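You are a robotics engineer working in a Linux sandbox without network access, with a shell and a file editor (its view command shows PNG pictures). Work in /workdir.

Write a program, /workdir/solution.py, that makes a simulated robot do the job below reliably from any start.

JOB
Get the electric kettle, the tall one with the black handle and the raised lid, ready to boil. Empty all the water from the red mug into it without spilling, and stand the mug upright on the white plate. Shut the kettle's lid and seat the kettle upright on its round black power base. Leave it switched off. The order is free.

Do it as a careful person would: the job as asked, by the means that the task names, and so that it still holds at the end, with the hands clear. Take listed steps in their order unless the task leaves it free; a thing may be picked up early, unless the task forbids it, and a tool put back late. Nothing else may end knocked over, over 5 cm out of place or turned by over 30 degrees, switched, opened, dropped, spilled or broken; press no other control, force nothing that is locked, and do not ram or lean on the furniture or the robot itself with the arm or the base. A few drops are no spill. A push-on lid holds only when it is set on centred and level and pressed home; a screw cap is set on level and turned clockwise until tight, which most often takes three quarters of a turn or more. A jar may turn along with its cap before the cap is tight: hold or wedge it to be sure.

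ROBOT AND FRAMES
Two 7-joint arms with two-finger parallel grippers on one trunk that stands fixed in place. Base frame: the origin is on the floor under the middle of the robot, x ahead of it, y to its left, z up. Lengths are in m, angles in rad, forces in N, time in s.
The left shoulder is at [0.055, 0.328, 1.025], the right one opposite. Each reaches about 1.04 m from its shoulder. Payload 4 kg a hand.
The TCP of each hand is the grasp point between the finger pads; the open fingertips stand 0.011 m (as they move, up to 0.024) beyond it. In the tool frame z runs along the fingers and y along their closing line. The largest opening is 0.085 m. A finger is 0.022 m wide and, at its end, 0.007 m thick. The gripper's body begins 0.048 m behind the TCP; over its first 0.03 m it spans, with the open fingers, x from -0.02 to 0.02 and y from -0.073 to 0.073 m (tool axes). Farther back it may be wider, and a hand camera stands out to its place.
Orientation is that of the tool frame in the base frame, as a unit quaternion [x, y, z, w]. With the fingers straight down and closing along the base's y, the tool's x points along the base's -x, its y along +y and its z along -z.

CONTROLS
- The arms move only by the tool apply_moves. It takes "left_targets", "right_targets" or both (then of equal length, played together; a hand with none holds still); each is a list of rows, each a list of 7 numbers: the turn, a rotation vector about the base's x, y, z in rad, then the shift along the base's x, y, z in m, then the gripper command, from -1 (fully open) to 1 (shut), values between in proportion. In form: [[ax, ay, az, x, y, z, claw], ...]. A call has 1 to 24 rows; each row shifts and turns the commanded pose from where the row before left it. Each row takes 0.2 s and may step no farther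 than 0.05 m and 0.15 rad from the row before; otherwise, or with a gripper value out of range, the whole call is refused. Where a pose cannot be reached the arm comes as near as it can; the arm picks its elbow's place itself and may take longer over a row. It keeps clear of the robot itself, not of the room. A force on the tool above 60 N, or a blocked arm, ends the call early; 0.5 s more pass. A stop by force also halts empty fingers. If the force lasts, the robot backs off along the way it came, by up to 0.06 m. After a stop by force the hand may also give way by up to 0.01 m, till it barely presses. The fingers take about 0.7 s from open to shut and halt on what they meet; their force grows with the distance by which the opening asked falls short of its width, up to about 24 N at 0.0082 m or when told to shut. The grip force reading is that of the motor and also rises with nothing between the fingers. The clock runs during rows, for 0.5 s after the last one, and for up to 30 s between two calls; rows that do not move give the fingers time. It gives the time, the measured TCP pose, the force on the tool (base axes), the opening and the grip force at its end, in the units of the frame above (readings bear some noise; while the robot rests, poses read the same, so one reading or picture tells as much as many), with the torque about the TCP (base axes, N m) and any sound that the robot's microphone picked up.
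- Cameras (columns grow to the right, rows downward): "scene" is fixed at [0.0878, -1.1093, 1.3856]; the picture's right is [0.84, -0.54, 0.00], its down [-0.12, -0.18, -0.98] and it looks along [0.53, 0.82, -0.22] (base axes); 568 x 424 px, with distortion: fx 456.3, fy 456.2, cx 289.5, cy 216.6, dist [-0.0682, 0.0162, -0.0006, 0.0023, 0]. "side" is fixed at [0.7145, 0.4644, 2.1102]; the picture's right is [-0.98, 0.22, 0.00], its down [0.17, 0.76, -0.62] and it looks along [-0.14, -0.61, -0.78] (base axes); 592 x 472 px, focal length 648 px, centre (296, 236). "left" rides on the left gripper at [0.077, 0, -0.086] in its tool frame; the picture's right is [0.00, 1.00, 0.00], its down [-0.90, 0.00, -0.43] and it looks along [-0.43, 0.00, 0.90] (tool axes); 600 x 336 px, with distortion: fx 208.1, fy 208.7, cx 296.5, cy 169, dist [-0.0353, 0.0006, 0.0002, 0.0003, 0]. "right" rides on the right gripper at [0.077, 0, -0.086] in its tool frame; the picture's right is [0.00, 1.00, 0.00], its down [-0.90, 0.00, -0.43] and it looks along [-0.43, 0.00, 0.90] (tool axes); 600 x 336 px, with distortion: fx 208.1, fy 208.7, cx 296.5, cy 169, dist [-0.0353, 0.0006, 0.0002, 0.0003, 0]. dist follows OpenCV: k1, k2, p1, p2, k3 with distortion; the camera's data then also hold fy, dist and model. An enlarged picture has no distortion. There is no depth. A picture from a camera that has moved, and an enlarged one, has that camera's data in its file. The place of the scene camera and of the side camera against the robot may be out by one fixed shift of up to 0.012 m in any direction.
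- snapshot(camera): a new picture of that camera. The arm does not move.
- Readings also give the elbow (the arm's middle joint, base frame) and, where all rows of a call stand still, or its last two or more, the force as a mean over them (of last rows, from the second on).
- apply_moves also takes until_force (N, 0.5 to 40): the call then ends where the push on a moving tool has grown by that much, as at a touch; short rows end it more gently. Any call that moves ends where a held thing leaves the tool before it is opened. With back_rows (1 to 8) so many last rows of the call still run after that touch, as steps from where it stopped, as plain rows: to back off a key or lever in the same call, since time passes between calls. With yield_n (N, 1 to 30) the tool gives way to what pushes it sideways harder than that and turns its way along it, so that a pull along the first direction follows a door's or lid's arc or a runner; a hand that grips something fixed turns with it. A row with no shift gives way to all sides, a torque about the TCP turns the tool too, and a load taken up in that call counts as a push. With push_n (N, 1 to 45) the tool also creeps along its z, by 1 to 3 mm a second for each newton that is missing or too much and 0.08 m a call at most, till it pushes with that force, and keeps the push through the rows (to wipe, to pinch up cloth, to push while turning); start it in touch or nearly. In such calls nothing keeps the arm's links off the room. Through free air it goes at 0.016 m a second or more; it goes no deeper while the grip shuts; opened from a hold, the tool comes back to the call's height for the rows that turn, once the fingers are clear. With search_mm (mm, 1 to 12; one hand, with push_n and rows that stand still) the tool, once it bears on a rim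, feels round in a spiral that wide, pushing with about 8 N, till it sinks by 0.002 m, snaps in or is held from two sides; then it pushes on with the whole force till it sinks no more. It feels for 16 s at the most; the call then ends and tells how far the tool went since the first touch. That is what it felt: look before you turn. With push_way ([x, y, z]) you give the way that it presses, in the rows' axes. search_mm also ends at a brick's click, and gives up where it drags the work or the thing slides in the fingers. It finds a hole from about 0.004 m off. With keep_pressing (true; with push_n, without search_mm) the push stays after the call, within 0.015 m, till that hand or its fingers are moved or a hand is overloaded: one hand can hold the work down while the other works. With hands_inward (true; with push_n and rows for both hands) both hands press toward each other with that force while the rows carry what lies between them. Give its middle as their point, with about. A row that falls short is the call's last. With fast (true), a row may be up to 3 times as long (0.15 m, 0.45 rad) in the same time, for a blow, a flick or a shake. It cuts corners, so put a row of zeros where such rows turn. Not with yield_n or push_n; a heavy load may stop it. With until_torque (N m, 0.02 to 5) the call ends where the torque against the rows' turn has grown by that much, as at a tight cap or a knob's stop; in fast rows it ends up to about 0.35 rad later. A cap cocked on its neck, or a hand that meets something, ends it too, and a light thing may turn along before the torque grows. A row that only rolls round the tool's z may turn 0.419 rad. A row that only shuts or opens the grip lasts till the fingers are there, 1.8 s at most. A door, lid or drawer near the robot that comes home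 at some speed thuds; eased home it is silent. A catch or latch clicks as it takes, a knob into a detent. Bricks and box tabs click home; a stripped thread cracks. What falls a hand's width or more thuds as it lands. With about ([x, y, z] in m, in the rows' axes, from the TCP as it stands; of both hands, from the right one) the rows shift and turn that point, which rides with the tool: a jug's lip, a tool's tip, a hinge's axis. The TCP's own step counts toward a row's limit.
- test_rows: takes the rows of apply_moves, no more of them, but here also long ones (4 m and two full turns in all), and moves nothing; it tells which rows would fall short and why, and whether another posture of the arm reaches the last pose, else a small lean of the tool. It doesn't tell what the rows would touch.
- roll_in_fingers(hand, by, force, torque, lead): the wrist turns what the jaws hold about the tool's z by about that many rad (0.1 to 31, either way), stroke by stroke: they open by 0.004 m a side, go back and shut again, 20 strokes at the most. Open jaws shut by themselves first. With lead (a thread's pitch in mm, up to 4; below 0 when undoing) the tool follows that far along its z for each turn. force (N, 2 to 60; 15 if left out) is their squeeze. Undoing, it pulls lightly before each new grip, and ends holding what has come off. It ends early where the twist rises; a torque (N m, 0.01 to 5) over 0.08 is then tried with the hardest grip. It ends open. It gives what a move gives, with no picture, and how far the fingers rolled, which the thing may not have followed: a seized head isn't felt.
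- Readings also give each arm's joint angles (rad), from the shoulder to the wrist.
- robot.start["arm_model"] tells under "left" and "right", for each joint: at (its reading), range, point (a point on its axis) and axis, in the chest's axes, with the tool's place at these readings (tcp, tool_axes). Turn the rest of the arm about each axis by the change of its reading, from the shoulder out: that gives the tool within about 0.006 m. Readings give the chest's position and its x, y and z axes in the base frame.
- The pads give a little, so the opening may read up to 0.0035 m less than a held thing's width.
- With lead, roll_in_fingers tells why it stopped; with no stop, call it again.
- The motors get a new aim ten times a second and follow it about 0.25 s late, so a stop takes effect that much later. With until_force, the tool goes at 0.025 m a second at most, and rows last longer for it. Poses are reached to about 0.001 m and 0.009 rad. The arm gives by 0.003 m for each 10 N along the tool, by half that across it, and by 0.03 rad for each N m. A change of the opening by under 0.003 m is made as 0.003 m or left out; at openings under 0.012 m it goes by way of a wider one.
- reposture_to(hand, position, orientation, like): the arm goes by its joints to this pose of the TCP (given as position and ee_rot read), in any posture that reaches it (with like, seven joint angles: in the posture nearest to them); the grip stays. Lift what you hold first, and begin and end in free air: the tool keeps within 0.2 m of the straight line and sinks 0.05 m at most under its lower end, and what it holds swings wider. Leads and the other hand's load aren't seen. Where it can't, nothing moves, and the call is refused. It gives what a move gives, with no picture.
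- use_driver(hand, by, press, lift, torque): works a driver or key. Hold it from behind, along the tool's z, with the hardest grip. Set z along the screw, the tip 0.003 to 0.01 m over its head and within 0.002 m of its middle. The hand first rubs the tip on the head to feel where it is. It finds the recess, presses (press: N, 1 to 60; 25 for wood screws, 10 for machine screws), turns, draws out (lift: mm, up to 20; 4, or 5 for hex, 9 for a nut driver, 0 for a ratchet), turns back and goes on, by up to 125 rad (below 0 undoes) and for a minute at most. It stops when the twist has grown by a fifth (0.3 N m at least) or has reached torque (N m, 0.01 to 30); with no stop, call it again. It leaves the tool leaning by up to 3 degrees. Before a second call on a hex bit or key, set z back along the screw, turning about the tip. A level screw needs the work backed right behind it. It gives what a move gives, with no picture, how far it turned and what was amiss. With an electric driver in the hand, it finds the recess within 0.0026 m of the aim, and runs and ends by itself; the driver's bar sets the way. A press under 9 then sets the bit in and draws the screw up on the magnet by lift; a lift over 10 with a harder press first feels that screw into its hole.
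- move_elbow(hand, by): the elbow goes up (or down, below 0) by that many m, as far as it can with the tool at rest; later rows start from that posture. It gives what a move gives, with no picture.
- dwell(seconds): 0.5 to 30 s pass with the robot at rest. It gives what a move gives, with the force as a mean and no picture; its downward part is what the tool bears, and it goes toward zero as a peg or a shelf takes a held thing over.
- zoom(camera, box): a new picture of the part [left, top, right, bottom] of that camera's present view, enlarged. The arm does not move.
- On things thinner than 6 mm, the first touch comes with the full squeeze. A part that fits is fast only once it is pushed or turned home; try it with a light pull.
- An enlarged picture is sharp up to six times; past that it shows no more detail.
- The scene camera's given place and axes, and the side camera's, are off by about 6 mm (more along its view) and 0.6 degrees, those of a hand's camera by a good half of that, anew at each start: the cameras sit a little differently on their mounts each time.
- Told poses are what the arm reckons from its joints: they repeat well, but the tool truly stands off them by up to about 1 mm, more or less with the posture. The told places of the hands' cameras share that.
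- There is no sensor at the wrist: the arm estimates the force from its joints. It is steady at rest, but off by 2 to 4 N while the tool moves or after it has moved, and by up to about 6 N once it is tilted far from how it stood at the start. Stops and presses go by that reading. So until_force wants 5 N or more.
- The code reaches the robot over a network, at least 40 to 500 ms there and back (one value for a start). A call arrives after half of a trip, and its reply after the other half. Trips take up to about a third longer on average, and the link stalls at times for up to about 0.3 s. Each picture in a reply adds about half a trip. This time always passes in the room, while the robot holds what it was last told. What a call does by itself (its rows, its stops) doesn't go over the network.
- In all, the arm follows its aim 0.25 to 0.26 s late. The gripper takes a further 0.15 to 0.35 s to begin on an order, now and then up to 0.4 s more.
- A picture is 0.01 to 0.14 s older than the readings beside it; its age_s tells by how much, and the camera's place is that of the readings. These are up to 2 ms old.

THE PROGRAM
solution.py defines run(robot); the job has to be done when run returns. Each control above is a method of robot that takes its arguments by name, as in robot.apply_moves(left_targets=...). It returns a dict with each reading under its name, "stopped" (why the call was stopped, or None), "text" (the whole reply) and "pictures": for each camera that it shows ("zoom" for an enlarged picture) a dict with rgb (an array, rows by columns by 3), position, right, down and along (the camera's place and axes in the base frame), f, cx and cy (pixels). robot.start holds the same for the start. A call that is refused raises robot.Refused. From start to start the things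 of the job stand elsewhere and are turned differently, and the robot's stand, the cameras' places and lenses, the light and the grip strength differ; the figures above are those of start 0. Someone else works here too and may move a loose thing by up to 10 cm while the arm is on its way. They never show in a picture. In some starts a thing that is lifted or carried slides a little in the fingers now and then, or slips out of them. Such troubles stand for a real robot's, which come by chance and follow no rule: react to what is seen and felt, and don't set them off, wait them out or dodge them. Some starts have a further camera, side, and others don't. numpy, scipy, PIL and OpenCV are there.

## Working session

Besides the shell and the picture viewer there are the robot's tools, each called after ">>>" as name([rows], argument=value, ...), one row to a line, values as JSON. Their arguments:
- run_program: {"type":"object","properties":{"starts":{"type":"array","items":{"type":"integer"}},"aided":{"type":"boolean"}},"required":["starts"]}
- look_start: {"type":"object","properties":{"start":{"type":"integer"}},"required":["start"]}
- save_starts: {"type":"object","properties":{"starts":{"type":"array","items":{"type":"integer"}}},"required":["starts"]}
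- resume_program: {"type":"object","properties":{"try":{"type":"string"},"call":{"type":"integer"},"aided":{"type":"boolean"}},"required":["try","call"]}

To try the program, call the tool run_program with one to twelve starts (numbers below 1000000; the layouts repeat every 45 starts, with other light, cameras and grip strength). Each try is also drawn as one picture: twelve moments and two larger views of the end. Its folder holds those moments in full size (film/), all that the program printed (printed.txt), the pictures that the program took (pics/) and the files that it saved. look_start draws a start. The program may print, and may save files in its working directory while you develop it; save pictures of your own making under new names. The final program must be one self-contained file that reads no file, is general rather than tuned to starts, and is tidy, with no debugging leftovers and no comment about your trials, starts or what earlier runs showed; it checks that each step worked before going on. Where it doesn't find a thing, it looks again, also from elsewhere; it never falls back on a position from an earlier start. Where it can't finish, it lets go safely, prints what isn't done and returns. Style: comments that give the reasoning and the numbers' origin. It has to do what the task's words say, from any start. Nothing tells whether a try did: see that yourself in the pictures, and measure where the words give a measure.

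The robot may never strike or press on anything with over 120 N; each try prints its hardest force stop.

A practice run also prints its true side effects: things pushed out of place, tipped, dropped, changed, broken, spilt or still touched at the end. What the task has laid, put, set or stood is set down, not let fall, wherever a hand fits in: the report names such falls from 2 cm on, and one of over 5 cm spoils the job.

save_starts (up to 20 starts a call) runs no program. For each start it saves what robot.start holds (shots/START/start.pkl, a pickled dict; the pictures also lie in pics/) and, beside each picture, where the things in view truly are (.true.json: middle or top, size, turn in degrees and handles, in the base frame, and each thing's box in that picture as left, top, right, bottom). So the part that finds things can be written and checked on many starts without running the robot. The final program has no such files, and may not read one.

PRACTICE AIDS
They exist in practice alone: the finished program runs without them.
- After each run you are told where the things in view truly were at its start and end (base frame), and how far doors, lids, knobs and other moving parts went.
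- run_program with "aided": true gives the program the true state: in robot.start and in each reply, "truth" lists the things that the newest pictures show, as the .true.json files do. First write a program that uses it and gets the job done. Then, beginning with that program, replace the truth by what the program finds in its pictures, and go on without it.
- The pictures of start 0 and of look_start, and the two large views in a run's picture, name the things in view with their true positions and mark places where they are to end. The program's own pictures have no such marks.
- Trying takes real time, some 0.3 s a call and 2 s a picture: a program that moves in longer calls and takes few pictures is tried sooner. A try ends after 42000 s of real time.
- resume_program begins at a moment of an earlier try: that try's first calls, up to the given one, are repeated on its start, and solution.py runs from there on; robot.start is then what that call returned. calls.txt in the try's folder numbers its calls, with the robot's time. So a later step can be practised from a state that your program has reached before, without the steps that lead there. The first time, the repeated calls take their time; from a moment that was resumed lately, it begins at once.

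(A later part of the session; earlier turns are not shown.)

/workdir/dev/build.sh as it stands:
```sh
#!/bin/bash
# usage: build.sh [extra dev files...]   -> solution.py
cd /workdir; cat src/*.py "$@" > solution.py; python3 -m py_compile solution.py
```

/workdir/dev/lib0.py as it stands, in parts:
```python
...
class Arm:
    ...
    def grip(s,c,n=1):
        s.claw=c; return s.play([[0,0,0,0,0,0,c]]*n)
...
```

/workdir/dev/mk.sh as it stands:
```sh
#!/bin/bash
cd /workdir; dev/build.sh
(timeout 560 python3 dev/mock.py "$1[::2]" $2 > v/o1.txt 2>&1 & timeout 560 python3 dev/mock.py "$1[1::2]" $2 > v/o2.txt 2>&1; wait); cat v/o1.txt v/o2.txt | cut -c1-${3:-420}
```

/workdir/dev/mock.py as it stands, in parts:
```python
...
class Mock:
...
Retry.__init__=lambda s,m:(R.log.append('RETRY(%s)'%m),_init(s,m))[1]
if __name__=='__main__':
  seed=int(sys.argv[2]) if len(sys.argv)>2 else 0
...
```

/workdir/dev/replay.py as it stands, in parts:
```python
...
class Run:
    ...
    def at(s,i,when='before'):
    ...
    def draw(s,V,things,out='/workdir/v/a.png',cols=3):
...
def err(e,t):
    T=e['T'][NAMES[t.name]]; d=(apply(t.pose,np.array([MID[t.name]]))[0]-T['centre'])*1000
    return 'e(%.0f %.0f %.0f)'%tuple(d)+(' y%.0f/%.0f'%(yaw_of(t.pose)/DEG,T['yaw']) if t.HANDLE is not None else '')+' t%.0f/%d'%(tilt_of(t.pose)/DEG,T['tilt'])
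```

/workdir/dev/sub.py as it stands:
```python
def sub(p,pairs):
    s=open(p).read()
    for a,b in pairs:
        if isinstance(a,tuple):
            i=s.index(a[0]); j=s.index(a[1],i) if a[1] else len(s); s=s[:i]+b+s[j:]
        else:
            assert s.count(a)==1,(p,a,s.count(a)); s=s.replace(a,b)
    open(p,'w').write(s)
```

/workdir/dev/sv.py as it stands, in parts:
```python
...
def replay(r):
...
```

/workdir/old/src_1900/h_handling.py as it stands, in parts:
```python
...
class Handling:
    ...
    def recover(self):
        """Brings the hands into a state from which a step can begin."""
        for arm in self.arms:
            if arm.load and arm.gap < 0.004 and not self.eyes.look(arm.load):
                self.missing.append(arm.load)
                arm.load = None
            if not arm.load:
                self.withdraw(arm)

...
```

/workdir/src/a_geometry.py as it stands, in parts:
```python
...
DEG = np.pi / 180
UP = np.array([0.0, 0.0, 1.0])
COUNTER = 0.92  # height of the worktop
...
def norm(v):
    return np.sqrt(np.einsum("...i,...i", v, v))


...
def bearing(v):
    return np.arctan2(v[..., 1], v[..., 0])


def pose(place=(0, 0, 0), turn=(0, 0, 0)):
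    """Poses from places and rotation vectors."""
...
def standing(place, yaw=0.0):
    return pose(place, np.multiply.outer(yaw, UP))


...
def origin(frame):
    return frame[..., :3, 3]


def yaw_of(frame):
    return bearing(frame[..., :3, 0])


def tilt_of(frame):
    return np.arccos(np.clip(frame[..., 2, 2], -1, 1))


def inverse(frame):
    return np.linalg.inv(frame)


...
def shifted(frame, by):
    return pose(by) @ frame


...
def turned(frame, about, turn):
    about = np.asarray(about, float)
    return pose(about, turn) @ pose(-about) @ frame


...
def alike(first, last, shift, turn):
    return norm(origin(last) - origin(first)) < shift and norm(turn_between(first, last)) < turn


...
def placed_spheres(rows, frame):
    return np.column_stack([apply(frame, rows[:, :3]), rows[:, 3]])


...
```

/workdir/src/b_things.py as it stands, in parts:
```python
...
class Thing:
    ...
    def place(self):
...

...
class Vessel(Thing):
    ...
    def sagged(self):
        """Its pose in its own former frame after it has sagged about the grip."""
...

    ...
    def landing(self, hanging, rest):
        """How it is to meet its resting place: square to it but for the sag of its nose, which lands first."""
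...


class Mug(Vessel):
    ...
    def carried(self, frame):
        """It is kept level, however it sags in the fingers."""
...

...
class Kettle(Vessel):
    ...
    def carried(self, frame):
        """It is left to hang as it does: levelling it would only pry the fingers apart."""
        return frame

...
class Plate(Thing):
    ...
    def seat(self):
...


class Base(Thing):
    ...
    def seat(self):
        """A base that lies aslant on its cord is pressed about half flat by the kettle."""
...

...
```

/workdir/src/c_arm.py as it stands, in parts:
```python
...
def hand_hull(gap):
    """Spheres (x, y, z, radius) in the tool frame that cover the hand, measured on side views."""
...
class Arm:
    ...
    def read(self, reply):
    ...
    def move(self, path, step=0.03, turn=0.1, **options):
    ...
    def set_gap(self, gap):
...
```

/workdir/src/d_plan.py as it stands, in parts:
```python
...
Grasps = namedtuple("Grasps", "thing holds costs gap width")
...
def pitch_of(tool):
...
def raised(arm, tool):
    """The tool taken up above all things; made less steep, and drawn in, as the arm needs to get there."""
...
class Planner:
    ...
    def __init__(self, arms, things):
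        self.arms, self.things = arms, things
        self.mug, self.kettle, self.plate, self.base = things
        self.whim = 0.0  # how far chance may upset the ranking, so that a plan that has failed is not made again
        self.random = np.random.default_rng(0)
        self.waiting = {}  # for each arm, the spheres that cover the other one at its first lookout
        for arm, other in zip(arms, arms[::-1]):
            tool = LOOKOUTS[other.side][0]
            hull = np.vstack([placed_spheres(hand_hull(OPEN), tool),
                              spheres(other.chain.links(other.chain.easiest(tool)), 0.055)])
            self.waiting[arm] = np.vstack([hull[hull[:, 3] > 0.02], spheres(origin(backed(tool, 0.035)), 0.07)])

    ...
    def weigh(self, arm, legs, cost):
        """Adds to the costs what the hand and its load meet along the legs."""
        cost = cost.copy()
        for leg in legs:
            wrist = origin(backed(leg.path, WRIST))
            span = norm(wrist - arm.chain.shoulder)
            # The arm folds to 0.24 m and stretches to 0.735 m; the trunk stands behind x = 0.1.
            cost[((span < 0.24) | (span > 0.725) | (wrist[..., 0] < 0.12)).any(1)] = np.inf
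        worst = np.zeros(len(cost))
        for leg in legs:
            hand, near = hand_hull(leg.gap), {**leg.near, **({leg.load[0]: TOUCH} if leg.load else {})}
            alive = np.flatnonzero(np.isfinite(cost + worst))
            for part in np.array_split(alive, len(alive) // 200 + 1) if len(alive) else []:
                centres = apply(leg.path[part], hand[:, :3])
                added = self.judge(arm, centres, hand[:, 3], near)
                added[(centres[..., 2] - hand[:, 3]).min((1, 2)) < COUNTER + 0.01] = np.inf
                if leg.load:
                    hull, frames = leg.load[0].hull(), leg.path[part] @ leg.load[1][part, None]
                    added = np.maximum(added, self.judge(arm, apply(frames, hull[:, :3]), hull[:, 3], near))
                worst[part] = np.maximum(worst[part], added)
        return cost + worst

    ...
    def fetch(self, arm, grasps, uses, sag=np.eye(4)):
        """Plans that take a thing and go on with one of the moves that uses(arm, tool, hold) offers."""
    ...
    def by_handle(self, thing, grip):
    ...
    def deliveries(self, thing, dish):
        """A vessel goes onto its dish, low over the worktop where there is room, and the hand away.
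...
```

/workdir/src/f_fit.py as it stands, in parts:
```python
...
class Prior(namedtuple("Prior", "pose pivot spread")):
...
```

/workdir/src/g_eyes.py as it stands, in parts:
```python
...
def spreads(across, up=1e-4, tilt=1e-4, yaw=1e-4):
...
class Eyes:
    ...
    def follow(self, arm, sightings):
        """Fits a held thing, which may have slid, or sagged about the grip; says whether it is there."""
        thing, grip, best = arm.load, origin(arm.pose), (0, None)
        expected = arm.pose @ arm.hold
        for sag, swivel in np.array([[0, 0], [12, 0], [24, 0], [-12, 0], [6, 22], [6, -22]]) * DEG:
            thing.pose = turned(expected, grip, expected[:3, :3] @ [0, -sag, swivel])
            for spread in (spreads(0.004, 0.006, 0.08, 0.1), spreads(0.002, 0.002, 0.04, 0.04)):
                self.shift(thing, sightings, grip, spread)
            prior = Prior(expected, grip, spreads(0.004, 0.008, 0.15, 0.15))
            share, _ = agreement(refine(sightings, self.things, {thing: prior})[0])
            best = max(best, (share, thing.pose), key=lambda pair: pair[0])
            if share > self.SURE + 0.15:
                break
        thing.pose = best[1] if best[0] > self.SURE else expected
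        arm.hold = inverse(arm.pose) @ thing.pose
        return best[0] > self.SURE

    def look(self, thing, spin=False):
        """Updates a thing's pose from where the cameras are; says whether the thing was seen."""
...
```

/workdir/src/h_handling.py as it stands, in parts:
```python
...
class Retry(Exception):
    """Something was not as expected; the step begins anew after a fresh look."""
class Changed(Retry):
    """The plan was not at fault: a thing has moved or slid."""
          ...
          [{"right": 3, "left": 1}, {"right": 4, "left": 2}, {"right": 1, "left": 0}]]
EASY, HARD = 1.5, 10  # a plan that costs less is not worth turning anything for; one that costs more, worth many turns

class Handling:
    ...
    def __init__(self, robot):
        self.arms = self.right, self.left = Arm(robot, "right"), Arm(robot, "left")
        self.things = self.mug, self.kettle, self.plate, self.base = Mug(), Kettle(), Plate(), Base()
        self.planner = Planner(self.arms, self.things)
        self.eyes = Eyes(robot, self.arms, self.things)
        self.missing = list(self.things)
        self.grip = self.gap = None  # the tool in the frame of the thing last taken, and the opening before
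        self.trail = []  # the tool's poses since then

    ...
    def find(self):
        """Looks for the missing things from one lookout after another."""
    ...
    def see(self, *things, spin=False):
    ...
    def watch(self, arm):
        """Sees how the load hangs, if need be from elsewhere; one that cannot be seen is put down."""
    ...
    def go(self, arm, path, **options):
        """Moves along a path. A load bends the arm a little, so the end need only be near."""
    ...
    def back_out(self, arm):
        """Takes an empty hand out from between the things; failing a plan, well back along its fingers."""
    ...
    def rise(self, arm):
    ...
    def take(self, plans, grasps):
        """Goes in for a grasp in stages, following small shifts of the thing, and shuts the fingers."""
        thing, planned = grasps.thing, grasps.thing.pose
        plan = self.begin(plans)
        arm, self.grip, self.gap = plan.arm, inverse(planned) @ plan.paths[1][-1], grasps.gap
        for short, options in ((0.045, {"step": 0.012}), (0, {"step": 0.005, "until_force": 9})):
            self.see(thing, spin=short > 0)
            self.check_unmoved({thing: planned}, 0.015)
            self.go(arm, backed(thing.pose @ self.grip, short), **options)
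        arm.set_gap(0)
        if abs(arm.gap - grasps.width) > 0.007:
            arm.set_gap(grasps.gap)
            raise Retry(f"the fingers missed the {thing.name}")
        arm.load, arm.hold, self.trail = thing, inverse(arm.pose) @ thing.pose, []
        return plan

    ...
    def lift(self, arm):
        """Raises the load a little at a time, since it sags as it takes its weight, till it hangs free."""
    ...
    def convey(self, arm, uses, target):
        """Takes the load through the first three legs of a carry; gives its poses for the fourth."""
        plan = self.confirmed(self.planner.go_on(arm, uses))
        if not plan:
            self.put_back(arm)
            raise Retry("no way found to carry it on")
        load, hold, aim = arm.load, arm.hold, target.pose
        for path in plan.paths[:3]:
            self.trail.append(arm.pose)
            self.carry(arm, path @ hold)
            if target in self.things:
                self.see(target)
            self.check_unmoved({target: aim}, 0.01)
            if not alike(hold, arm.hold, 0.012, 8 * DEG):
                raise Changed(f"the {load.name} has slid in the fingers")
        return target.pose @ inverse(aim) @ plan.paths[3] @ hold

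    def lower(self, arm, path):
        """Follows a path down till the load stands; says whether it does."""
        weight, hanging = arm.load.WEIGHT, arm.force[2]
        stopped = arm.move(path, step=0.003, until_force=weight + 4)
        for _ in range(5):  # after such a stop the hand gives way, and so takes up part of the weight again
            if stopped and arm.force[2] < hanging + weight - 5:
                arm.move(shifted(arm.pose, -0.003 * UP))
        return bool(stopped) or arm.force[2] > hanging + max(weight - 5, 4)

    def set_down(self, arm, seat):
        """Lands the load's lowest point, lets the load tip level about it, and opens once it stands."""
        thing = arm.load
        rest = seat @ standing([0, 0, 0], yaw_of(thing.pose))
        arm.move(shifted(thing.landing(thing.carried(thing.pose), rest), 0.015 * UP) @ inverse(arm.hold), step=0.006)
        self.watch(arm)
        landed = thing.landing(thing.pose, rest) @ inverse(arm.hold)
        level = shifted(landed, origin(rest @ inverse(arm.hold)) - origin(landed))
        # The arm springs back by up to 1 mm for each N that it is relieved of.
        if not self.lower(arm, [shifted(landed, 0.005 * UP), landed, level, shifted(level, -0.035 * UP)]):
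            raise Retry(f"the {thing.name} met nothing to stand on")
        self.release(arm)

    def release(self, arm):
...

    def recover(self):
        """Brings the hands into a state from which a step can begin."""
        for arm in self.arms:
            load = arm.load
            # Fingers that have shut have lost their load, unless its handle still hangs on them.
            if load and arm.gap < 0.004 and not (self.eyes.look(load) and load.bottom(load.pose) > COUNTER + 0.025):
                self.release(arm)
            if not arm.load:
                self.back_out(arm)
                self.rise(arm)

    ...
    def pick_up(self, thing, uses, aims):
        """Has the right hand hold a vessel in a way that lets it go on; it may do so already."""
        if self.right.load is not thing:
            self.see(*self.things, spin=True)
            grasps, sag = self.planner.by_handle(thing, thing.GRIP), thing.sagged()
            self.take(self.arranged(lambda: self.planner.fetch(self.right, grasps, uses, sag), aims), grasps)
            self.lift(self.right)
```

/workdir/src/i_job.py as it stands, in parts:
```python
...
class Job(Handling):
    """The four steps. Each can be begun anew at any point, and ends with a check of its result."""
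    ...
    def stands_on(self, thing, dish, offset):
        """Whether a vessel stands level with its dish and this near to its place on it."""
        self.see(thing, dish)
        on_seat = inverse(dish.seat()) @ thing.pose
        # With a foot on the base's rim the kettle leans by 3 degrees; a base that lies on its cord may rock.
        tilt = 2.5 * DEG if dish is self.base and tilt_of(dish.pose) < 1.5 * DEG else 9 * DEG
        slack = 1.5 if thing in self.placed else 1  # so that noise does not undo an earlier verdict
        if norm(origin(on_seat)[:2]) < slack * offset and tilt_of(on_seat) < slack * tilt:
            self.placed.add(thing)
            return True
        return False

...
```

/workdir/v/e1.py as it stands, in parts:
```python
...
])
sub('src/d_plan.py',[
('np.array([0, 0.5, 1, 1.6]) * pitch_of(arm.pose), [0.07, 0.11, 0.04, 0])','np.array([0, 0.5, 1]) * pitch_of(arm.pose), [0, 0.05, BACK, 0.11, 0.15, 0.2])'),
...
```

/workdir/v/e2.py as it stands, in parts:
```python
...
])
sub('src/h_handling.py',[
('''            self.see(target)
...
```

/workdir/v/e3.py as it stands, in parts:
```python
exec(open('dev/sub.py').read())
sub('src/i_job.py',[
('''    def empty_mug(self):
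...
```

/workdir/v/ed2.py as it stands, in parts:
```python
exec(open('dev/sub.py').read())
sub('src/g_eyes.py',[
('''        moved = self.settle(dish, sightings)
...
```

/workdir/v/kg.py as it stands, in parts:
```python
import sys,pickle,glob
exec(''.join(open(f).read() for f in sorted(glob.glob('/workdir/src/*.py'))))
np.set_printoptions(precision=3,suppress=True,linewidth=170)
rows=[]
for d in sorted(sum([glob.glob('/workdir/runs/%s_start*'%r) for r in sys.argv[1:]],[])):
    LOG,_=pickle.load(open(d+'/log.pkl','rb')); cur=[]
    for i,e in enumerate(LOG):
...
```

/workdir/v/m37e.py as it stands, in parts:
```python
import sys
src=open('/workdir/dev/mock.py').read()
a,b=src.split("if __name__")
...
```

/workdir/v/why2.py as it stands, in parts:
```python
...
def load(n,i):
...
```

```bash
cd /workdir && cat > v/mg.py <<'EOF'
import sys,pickle,glob
exec(''.join(open(f).read() for f in sorted(glob.glob('/workdir/src/*.py'))))
np.set_printoptions(precision=3,suppress=True,linewidth=170)
rows=[]
for d in sorted(sum([glob.glob('/workdir/runs/%s_start*'%r) for r in sys.argv[1:]],[])):
    LOG,_=pickle.load(open(d+'/log.pkl','rb')); cur=[]
    for i,e in enumerate(LOG):
        a=e['after']['arms']['right']
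        if e['what']=='look' and e['thing']=='mug':
            if a[3]=='mug': cur.append(a)
            elif cur:
                def rel(a):
                    t=inverse(a[4]); h=placed_spheres(hand_hull(.013),t)
                    return 'p%2.0f r%2.0f az%3.0f z%2.0f low%2.0f'%(pitch_of(t)/DEG,abs(np.arcsin(t[2,1]))/DEG,abs(bearing(t[:3,2]))/DEG,t[2,3]*1e3,(h[:,2]-h[:,3]).min()*1e3)
                rows.append((round(pitch_of(cur[0][0])/DEG),'%-8s pitch %2.0f | %s | %s'%(d.split('/')[-1].replace('start',''),pitch_of(cur[0][0])/DEG,rel(cur[0]),rel(cur[-1])))); cur=[]
for r in sorted(rows): print(r[1])
EOF
python3 v/mg.py 024 025 026
```

```text
024_13   pitch 25 | p18 r 1 az 94 z59 low24 | p 6 r 1 az 93 z57 low 2
024_2    pitch 25 | p18 r 1 az 93 z59 low25 | p 1 r 3 az 96 z56 low-6
024_21   pitch 25 | p21 r 2 az 95 z60 low29 | p14 r 1 az 94 z58 low17
024_34   pitch 25 | p18 r 3 az 93 z58 low24 | p12 r 3 az 92 z57 low13
025_18   pitch 25 | p23 r 1 az 96 z59 low32 | p21 r 1 az 95 z60 low31
025_19   pitch 25 | p18 r 2 az 91 z58 low24 | p15 r 2 az 88 z57 low18
025_37   pitch 25 | p19 r 2 az 93 z60 low27 | p13 r 2 az 88 z57 low14
026_13   pitch 25 | p19 r 2 az 93 z58 low25 | p 8 r15 az 94 z51 low 0
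026_18   pitch 25 | p22 r 0 az 96 z58 low30 | p20 r 0 az 94 z60 low28
026_30   pitch 25 | p20 r 3 az 93 z58 low26 | p 6 r 3 az 94 z57 low 2
026_31   pitch 25 | p19 r 2 az 93 z58 low25 | p 9 r 2 az 93 z57 low 7
026_42   pitch 25 | p21 r 3 az 95 z60 low31 | p20 r 3 az 92 z59 low29
024_0    pitch 35 | p22 r 3 az 95 z59 low32 | p 8 r 8 az 93 z55 low 4
024_1    pitch 35 | p29 r 3 az 99 z60 low40 | p12 r 2 az 96 z57 low12
024_1    pitch 35 | p32 r 1 az 99 z61 low40 | p32 r 1 az 99 z61 low40
024_12   pitch 35 | p21 r 3 az 95 z59 low30 | p17 r 3 az 93 z58 low22
024_14   pitch 35 | p22 r 4 az 94 z59 low31 | p19 r 4 az 94 z56 low23
024_2    pitch 35 | p25 r 4 az 97 z59 low38 | p13 r12 az 96 z53 low11
024_28   pitch 35 | p23 r 3 az 95 z59 low33 | p20 r 3 az 93 z59 low28
024_36   pitch 35 | p22 r 1 az 96 z59 low31 | p19 r 2 az 93 z59 low25
024_5    pitch 35 | p21 r 3 az 95 z58 low28 | p17 r 3 az 92 z58 low21
024_8    pitch 35 | p24 r 2 az 97 z59 low35 | p16 r 2 az 96 z56 low19
025_14   pitch 35 | p22 r 3 az 95 z59 low31 | p19 r 4 az 91 z59 low26
025_15   pitch 35 | p22 r 3 az 95 z58 low31 | p13 r 5 az 92 z57 low14
025_25   pitch 35 | p23 r 3 az 96 z59 low33 | p20 r 3 az 92 z59 low28
025_26   pitch 35 | p21 r 3 az 95 z58 low27 | p 5 r 3 az 97 z55 low-1
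025_36   pitch 35 | p23 r 2 az 96 z59 low33 | p20 r 2 az 92 z58 low26
025_37   pitch 35 | p22 r 2 az 95 z59 low31 | p19 r 3 az 92 z59 low26
025_37   pitch 35 | p22 r 3 az 95 z59 low32 | p15 r 3 az 89 z58 low18
025_39   pitch 35 | p22 r 3 az 96 z59 low32 | p19 r 3 az 91 z58 low26
025_41   pitch 35 | p29 r 1 az 99 z60 low40 | p26 r 1 az 97 z60 low39
025_7    pitch 35 | p23 r 2 az 97 z58 low32 | p13 r 3 az 93 z57 low13
025_8    pitch 35 | p23 r 2 az 96 z59 low33 | p15 r 2 az 95 z59 low20
025_8    pitch 35 | p28 r 3 az 98 z59 low39 | p20 r 3 az 94 z56 low25
026_1    pitch 35 | p29 r 2 az 99 z60 low39 | p19 r 3 az 93 z57 low24
026_15   pitch 35 | p23 r 3 az 95 z58 low31 | p10 r 6 az 93 z55 low 7
026_23   pitch 35 | p24 r 2 az 97 z59 low34 | p21 r 2 az 93 z59 low29
026_37   pitch 35 | p21 r 2 az 96 z60 low31 | p15 r 2 az 87 z58 low18
026_37   pitch 35 | p22 r 4 az 93 z58 low31 | p20 r 4 az 90 z58 low28
026_39   pitch 35 | p23 r 4 az 95 z59 low32 | p21 r 4 az 91 z58 low28
026_44   pitch 35 | p21 r 3 az 94 z59 low30 | p15 r 4 az 92 z57 low18
026_9    pitch 35 | p24 r 2 az 96 z59 low34 | p21 r 3 az 94 z58 low29
```

```bash
cd /workdir && cat > v/e4.py <<'EOF'
exec(open('dev/sub.py').read())
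sub('src/d_plan.py',[
('.min((1, 2)) < COUNTER + 0.01] = np.inf','.min((1, 2)) < COUNTER + 0.002] = np.inf'),
])
sub('src/g_eyes.py',[
('''        for sag, swivel in np.array([[0, 0], [12, 0], [24, 0], [-12, 0], [6, 22], [6, -22]]) * DEG:
            thing.pose = turned(expected, grip, expected[:3, :3] @ [0, -sag, swivel])
''','''        for sag, swivel in np.array([[0, 0], [12, 0], [24, 0], [-12, 0], [6, 22], [6, -22], [30, 80], [30, -80]]) * DEG:
            thing.pose = turned(expected, grip, swivel * expected[:3, 2])
            thing.pose = turned(thing.pose, grip, -sag * thing.pose[:3, 1])
'''),
('prior = Prior(expected, grip, spreads(0.004, 0.008, 0.15, 0.15))','prior = Prior(thing.pose, grip, spreads(0.004, 0.008, 0.15, 0.15))'),
])
EOF
python3 v/e4.py; cat > v/q15b.py <<'EOF'
exec(open('/workdir/dev/replay.py').read())
r=Run('026_start15')
for i in (68,69):
    e,V=r.at(i); k=r.by['kettle']; a=r.arms[0]
    print(r.E.look(k),err(e,k), origin(inverse(a.hold)))
r.draw(V,[k],cols=2)
EOF
python3 v/q15b.py
```

```text
False e(-14 -62 45) y129/-148 t10/41 [0.112 0.    0.161]
False e(-14 -62 45) y129/-148 t10/41 [0.112 0.    0.161]
```

```bash
cd /workdir && cp old/src_run026/g_eyes.py src/g_eyes.py && cat > v/e5.py <<'EOF'
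exec(open('dev/sub.py').read())
sub('src/h_handling.py',[
('''        self.trail = []  # the tool's poses since then''','''        self.trail = []  # where that thing stood, and its poses since then'''),
('''inverse(arm.pose) @ thing.pose, []''','''inverse(arm.pose) @ thing.pose, [thing.pose]'''),
('''            self.trail.append(arm.pose)''','''            self.trail.append(load.pose)'''),
(('    def lower(self','    def recover'),'''    def land(self, arm, rest):
        """Lands the load's nose and lets the load tip level about it; says whether it stands."""
        thing, hanging = arm.load, arm.force[2]
        landed = thing.landing(thing.pose, rest) @ inverse(arm.hold)
        level = shifted(landed, origin(rest @ inverse(arm.hold)) - origin(landed))
        # The arm springs back by up to 1 mm for each N that it is relieved of.
        path = [shifted(landed, 0.005 * UP), landed, level, shifted(level, -0.035 * UP)]
        stopped = arm.move(path, step=0.003, until_force=thing.WEIGHT + 4)
        for _ in range(5):  # after such a stop the hand gives way, and so takes up part of the weight again
            if stopped and arm.force[2] < hanging + thing.WEIGHT - 5:
                arm.move(shifted(arm.pose, -0.003 * UP))
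        return bool(stopped) or arm.force[2] > hanging + max(thing.WEIGHT - 5, 4)

    def set_down(self, arm, seat):
        thing = arm.load
        rest = seat @ standing([0, 0, 0], yaw_of(thing.pose))
        arm.move(shifted(thing.landing(thing.carried(thing.pose), rest), 0.015 * UP) @ inverse(arm.hold), step=0.006)
        self.watch(arm)
        if not self.land(arm, rest):
            raise Retry(f"the {thing.name} met nothing to stand on")
        self.release(arm, rest)

    def put_back(self, arm):
        """Takes the load back the way it came, sets it down where it stood and lets go."""
        thing, (rest, *way) = arm.load, self.trail
        above = shifted(thing.landing(thing.carried(thing.pose), rest), thing.RISE * UP)
        arm.move(shifted(np.array([*way[::-1], above]), 0.01 * UP) @ inverse(arm.hold), step=0.015, turn=0.06)
        self.eyes.look(thing)
        self.land(arm, rest)
        self.release(arm, rest)

    def centre(self, arm, thing, rest):
        """Centres the open fingers on what they held, if it is still there; says whether it is.

        A thing that is not seen standing may hang aslant from a finger, and is let down to its place.
        """
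        seen = self.eyes.look(thing, spin=True)
        if not seen:
            arm.move(rest @ self.grip, step=0.005, turn=0.05, until_force=8)
        if (seen or self.eyes.look(thing, spin=True)) and alike(arm.pose, thing.pose @ self.grip, 0.04, 0.6):
            arm.move(thing.pose @ self.grip, step=0.005, turn=0.05, until_force=8)
            return True
        return not seen

    def release(self, arm, rest):
        """Opens and backs out. A finger may hook the handle, so the hand rises only once it is seen to be free."""
        thing, arm.load = arm.load, None
        arm.set_gap(self.gap)
        for tried in range(3):
            if not self.centre(arm, thing, rest) and tried:
                break
            self.back_out(arm)
        self.rise(arm)

'''),
('''                self.release(arm)
            if not arm.load:''','''                arm.load = None
                arm.set_gap(self.gap)
            if not arm.load:'''),
('''        self.release(arm)
        self.see(thing, spin=True)''','''        self.release(arm, thing.pose)
        self.see(thing)'''),
('''            self.lift(self.right)
''','''            self.lift(self.right)
            # A handle that has pried the fingers apart may slide off them if they point down. Another grasp
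            # is mostly better; after two, the best that there is has to do.
            pried = self.right.gap > grasps.width + 0.007 and pitch_of(self.right.pose) > 11 * DEG
            if pried and self.planner.whim < 0.5:
                self.put_back(self.right)
                raise Retry(f"the {thing.name} hangs loosely")
'''),
])
sub('src/i_job.py',[
(('        # With a foot on the base','        slack = 1.5'),'''        miss = norm(origin(on_seat)[:2])
        # A kettle that is off centre and leans by 3 degrees has a foot on the base's rim, unless the base rocks.
        on_rim = dish is self.base and miss > 0.004 and tilt_of(dish.pose) < 1.5 * DEG
        tilt = 2.5 * DEG if on_rim else 9 * DEG
'''),
('if norm(origin(on_seat)[:2]) < slack * offset','if miss < slack * offset'),
])
EOF
python3 v/e5.py; sed -n '/def swivel(self/,/def cost_if/p' src/h_handling.py; grep -n "def run" -A16 src/i_job.py
```

```text
    def swivel(self, thing, plans):
        before = thing.pose
        plan = self.take(plans, self.grasps_to_turn(thing))
        arm = plan.arm
        arm.move(thing.pose @ inverse(before) @ plan.paths[2], step=0.012, turn=0.07)
        self.release(arm, thing.pose)
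        self.see(thing)

    def cost_if_turned(self, planning, poses):
150:def run(robot):
151-    job = Job(robot)
152-    open_steps = [job.empty_mug, job.place_mug, job.shut_lid, job.seat_kettle]
153-    try:
154-        job.work(open_steps)
155-        print("Done: mug emptied and on the plate, lid shut, kettle on its base.")
156-    except (Failed, robot.Refused) as reason:
157-        print(f"Not done: {', '.join(step.__name__.replace('_', ' ') for step in open_steps)} ({reason}).")
158-        for arm in job.arms:
159-            if arm.load:
160-                job.put_back(arm)
```

```bash
cd /workdir && cat > v/e6.py <<'EOF'
exec(open('dev/sub.py').read())
sub('src/h_handling.py',[
('''                arm.load = None
                arm.set_gap(self.gap)
            if not arm.load:''','''                self.release(arm, load.pose)
            if not arm.load:'''),
('''        if not seen:
            self.put_back(arm)
            raise Retry(f"the {load.name} is not seen in the hand")''','''        if not seen:
            if arm.gap > SHUT:
                self.put_back(arm)
            raise Retry(f"the {load.name} is not seen in the hand")'''),
('if load and arm.gap < 0.004 and not','if load and arm.gap < SHUT and not'),
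('''EASY, HARD = ''','''SHUT = 0.004  # fingers that are closer than this hold nothing
EASY, HARD = '''),
])
EOF
python3 v/e6.py; dev/mk.sh "[8,13,37,15,39,23]"; grep -n "pitches\[0\]" src/d_plan.py
```

```text
 8 ok  m-138 k5 t421+62 rep6 d0.86 tq1.00 ez1.14 r:mug -138>-49 c4.9 g2.2 g- RETRY(no way found to carry it on) c2.9 g2.9 c2.0 c0.6 c10.1 g7.5  
37 ok  m94 k96 t389+33 rep4 d0.84 tq0.99 ez1.18 c2.1 g0.7 r:ket 59>20 c1.8 g1.7 g2.4 c1.8 c0.4 c4.5 g1.4  
39 ok  m-89 k-89 t369+84 rep4 d0.70 tq0.91 ez1.11 r:ket -89>-10 r:mug -89>-50 c7.3 g8.3 g2.6 c1.4 c0.2 c2.2 g0.8  
13 ok  m-95 k-94 t370+45 rep5 d0.65 tq0.89 ez1.25 r:ket -94>-30 r:mug -95>179 c2.7 g1.7 g3.8 c1.2 c0.2 c0.8 g0.8  
15 ok  m89 k123 t338+38 rep4 d0.70 tq0.80 ez1.33 r:mug 89>-50 c2.5 g0.8 g1.7 c0.9 c0.2 c1.4 g0.0  
23 ok  m129 k-106 t380+80 rep4 d0.75 tq0.78 ez1.29 l:ket -106>-180 r:mug 129>179 c3.8 g2.5 g1.3 c0.5 c0.2 c0.7 g0.3  
217:        return Grasps(thing, inverse(tool), 2 * np.abs(pitch - grip.pitches[0] * DEG), grip.gap, grip.width)
```

```bash
cd /workdir && cat > v/kp.py <<'EOF'
import sys; A=sys.argv; sys.argv=['x']
exec(open('/workdir/dev/mock.py').read().split("if __name__")[0])
for n in eval(A[1]):
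    R=Mock(n,0); R.stage=''; job=Job(R)
    R.m.pose=R.p.seat()@standing([0,0,0],3.1); R.k.lid=0; job.kettle.lid=0
    R.k.pose=standing(R.k.place,eval(A[2])*DEG)
    for arm in job.arms: arm.move(raised(arm, arm.pose), step=0.04)
    job.find(); P=job.planner; k=job.kettle; out=[]
    for p in (2,8,14,22):
        g=P.by_handle(k,k.GRIP._replace(pitches=[p])); pl=P.fetch(job.right,g,P.deliveries(k,job.base),k.sagged()); out.append('%4.1f'%pl[0].cost if pl else '   -')
    print(n,*out,flush=True)
EOF
(python3 v/kp.py "range(0,45,3)" 110 > v/o1.txt & python3 v/kp.py "range(1,45,3)" -40 > v/o2.txt; wait); paste v/o1.txt v/o2.txt
```

```text
0  2.2  1.9  1.5  0.8	1  2.6  1.7  1.5  0.9
3  1.2  0.6  0.1  0.2	4  1.3  0.9  0.7  0.7
6  4.3  1.6  1.4  1.1	7  0.7  0.5  0.3  0.2
9  1.5  1.0  0.7  0.8	10  2.4  1.9  1.6  0.9
12  1.7  1.4  1.2  1.1	13  1.4  1.0  0.7  0.4
15  1.2  0.9  0.2  0.2	16  2.8  2.1  1.8  0.9
18  1.9  1.5  1.5  1.2	19 16.0  2.4  1.8  1.2
21  4.2  3.3  2.0  3.1	22  3.2  1.9  1.6  0.7
24  2.3  1.9  1.6  1.1	25  2.3  1.9  1.4  0.9
27  1.0  0.4  0.1  0.2	28  4.7  3.5  2.8  1.2
30  3.4  2.4  1.8  1.2	31  6.3  3.4  2.2  1.2
33  1.6  1.2  1.0  1.0	34  9.2  4.4  3.4  1.4
36  2.9  2.2  1.9  1.3	37  8.9  3.3  2.2  0.9
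39  1.3  0.5  0.1  0.2	40  2.5  1.8  1.5  0.8
42    -    -    -  2.0	43  2.5  2.0  1.6  0.9
```

```bash
cd /workdir && cat > v/e7.py <<'EOF'
exec(open('dev/sub.py').read())
sub('src/h_handling.py',[
(('            # A handle that has pried',None),'''            # A handle that pries the fingers apart may slide off their tips if they point down.
            if self.right.gap > grasps.width + 0.007 and pitch_of(self.right.pose) > 11 * DEG and not self.planner.wary:
                self.planner.wary = True
                self.put_back(self.right)
                raise Changed(f"the {thing.name} hangs loosely")
'''),
])
sub('src/d_plan.py',[
('''        self.random = np''','''        self.wary = False  # whether the grip has proved weak, so that the best pitch for a grasp counts for more
        self.random = np'''),
('''        return Grasps(thing, inverse(tool), 2 * np.abs(pitch - grip.pitches[0] * DEG), grip.gap, grip.width)''',
'''        costs = (8 if self.wary else 2) * np.abs(pitch - grip.pitches[0] * DEG)
        return Grasps(thing, inverse(tool), costs, grip.gap, grip.width)'''),
])
EOF
python3 v/e7.py; dev/mk.sh "range(0,20)" 3 | cut -c1-330
```

```text
 0 ok  m-171 k-148 t416+65 rep4 d0.80 tq0.91 ez1.32 MOVED plate l:ket -148>179 r:ket 179>109 r:mug -171>-49 c1.8 g0.8 g0.5 RETRY(the plate has moved) g0.5 c0.6 c0.2 c1.5 g0.8  
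 2 ok  m67 k-131 t388+36 rep5 d0.63 tq0.90 ez1.21 MOVED power base l:ket -131>170 r:mug 67>-50 c2.0 g1.3 g3.0 c0.6 c0.2 c3.4 g2.6  
 4 ok  m-61 k169 t298+22 rep2 d0.73 tq0.90 ez1.32 c1.6 MOVED mug RETRY(the mug has moved) c1.9 g1.6 g1.7 c0.6 c0.2 c1.6 g0.7  
 6 ok  m-168 k-53 t330+42 rep4 d0.76 tq0.93 ez1.27 r:ket -53>0 c2.2 g1.0 g0.8 MOVED kettle c1.7 c0.2 c2.8 g1.1 {'hand-kettle@back_out': -12, 'hand-kettle@rise': -10} 
 8 ok  m-69 k22 t303+24 rep3 d0.86 tq1.03 ez1.28 c2.9 MOVED plate g1.7 g2.0 RETRY(the plate has moved) g0.8 c1.0 c0.6 c8.5 g4.6  
10 ok  m31 k-178 t329+30 rep3 d0.84 tq0.97 ez1.27 MOVED power base r:mug 31>-50 c1.9 g1.3 g1.6 c0.6 c0.2 c0.9 g0.3  
12 ok  m33 k108 t325+30 rep2 d0.73 tq0.92 ez1.34 r:mug 33>-50 c1.7 MOVED power base g0.1 g1.2 c0.9 c0.3 c0.6 g0.3  
14 ok  m-58 k-123 t340+42 rep5 d0.90 tq1.07 ez1.14 l:ket -123>170 c2.2 MOVED plate g1.5 g0.4 RETRY(the plate has moved) g0.3 c0.6 c0.2 c5.7 g4.9  
16 ok  m-69 k-39 t335+31 rep4 d0.82 tq0.91 ez1.25 MOVED power base r:mug -69>-179 c4.2 g2.4 g1.9 c0.9 c0.2 c1.4 g0.5  
18 ok  m-142 k105 t293+32 rep3 d0.77 tq0.92 ez1.20 c2.0 MOVED power base g1.6 SPILL 0.054 76 g1.1 c0.8 c0.2 c1.5 g0.6  
 1 ok  m158 k83 t320+25 rep2 d0.65 tq0.95 ez1.30 r:mug 158>-50 c1.7 g0.4 MOVED kettle SPILL 0.068 29 SPILL 0.068 34 SPILL 0.068 38 SPILL 0.069 42 SPILL 0.069 47 SPILL 0.069 51 SPILL 0.069 55 SPILL 0.070 59 SPILL 0.071 64 SPILL 0.073 68 SPILL 0.075 72 SPILL 0.077 76 SPILL 0.079 81 SPILL 0.081 85 SPILL 0.082 89 SPILL 0.083 93 SPIL
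 3 ok  m-124 k131 t327+33 rep2 d0.71 tq0.89 ez1.30 MOVED plate r:mug -124>-50 c2.8 g1.3 g1.0 RETRY(the plate has moved) g1.0 c0.8 c0.2 c1.5 g0.0  
 5 ok  m-7 k150 t329+22 rep4 d0.88 tq1.03 ez1.24 r:mug -7>-49 c2.6 g1.2 g0.6 c0.7 c0.2 c3.1 g1.9  
 7 ok  m-92 k136 t336+52 rep4 d0.67 tq0.78 ez1.32 r:mug -92>-50 c3.5 g2.3 g1.4 c0.8 c0.2 c2.8 g0.8  
 9 ok  m-94 k94 t353+28 rep4 d0.74 tq0.92 ez1.27 l:mug -94>-50 c1.7 g0.1 g1.6 c1.1 MOVED kettle c0.3 RETRY(the kettle has moved) c0.3 c2.1 g0.4  
11 ok  m109 k136 t337+38 rep3 d0.77 tq0.82 ez1.29 r:mug 109>-49 c1.9 g1.1 g2.1 c0.8 c0.2 c1.6 g1.3  
13 ok  m-46 k-107 t348+32 rep5 d0.65 tq0.55 ez1.31 MOVED plate l:ket -107>170 c2.2 g1.5 g1.2 RETRY(the plate has moved) g1.4 c0.6 c0.2 c1.4 g0.2  
15 ok  m-165 k-97 t379+65 rep4 d0.70 tq0.72 ez1.29 MOVED plate l:ket -97>-179 r:mug -165>-50 c3.7 g1.9 g1.2 RETRY(the plate has moved) g1.0 c0.5 c0.2 c0.5 g0.1  
17 ok  m97 k32 t356+28 rep4 d0.77 tq0.91 ez1.26 c2.7 g1.2 g0.7 c1.2 c0.2 MOVED power base l:ket 32>140 c1.6 g0.8  
19 ok  m-110 k88 t337+47 rep2 d0.87 tq1.03 ez1.26 MOVED kettle RETRY(the kettle has moved) r:mug -110>-49 c1.5 g0.2 g1.1 c1.0 c0.4 c1.9 g1.0  
```

```bash
cd /workdir && df -h . | tail -1; du -sh runs; dev/build.sh dev/wrap.py
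```

```text
/dev/vda        252G  8.3G   73G  11% /
6.5G	runs
```

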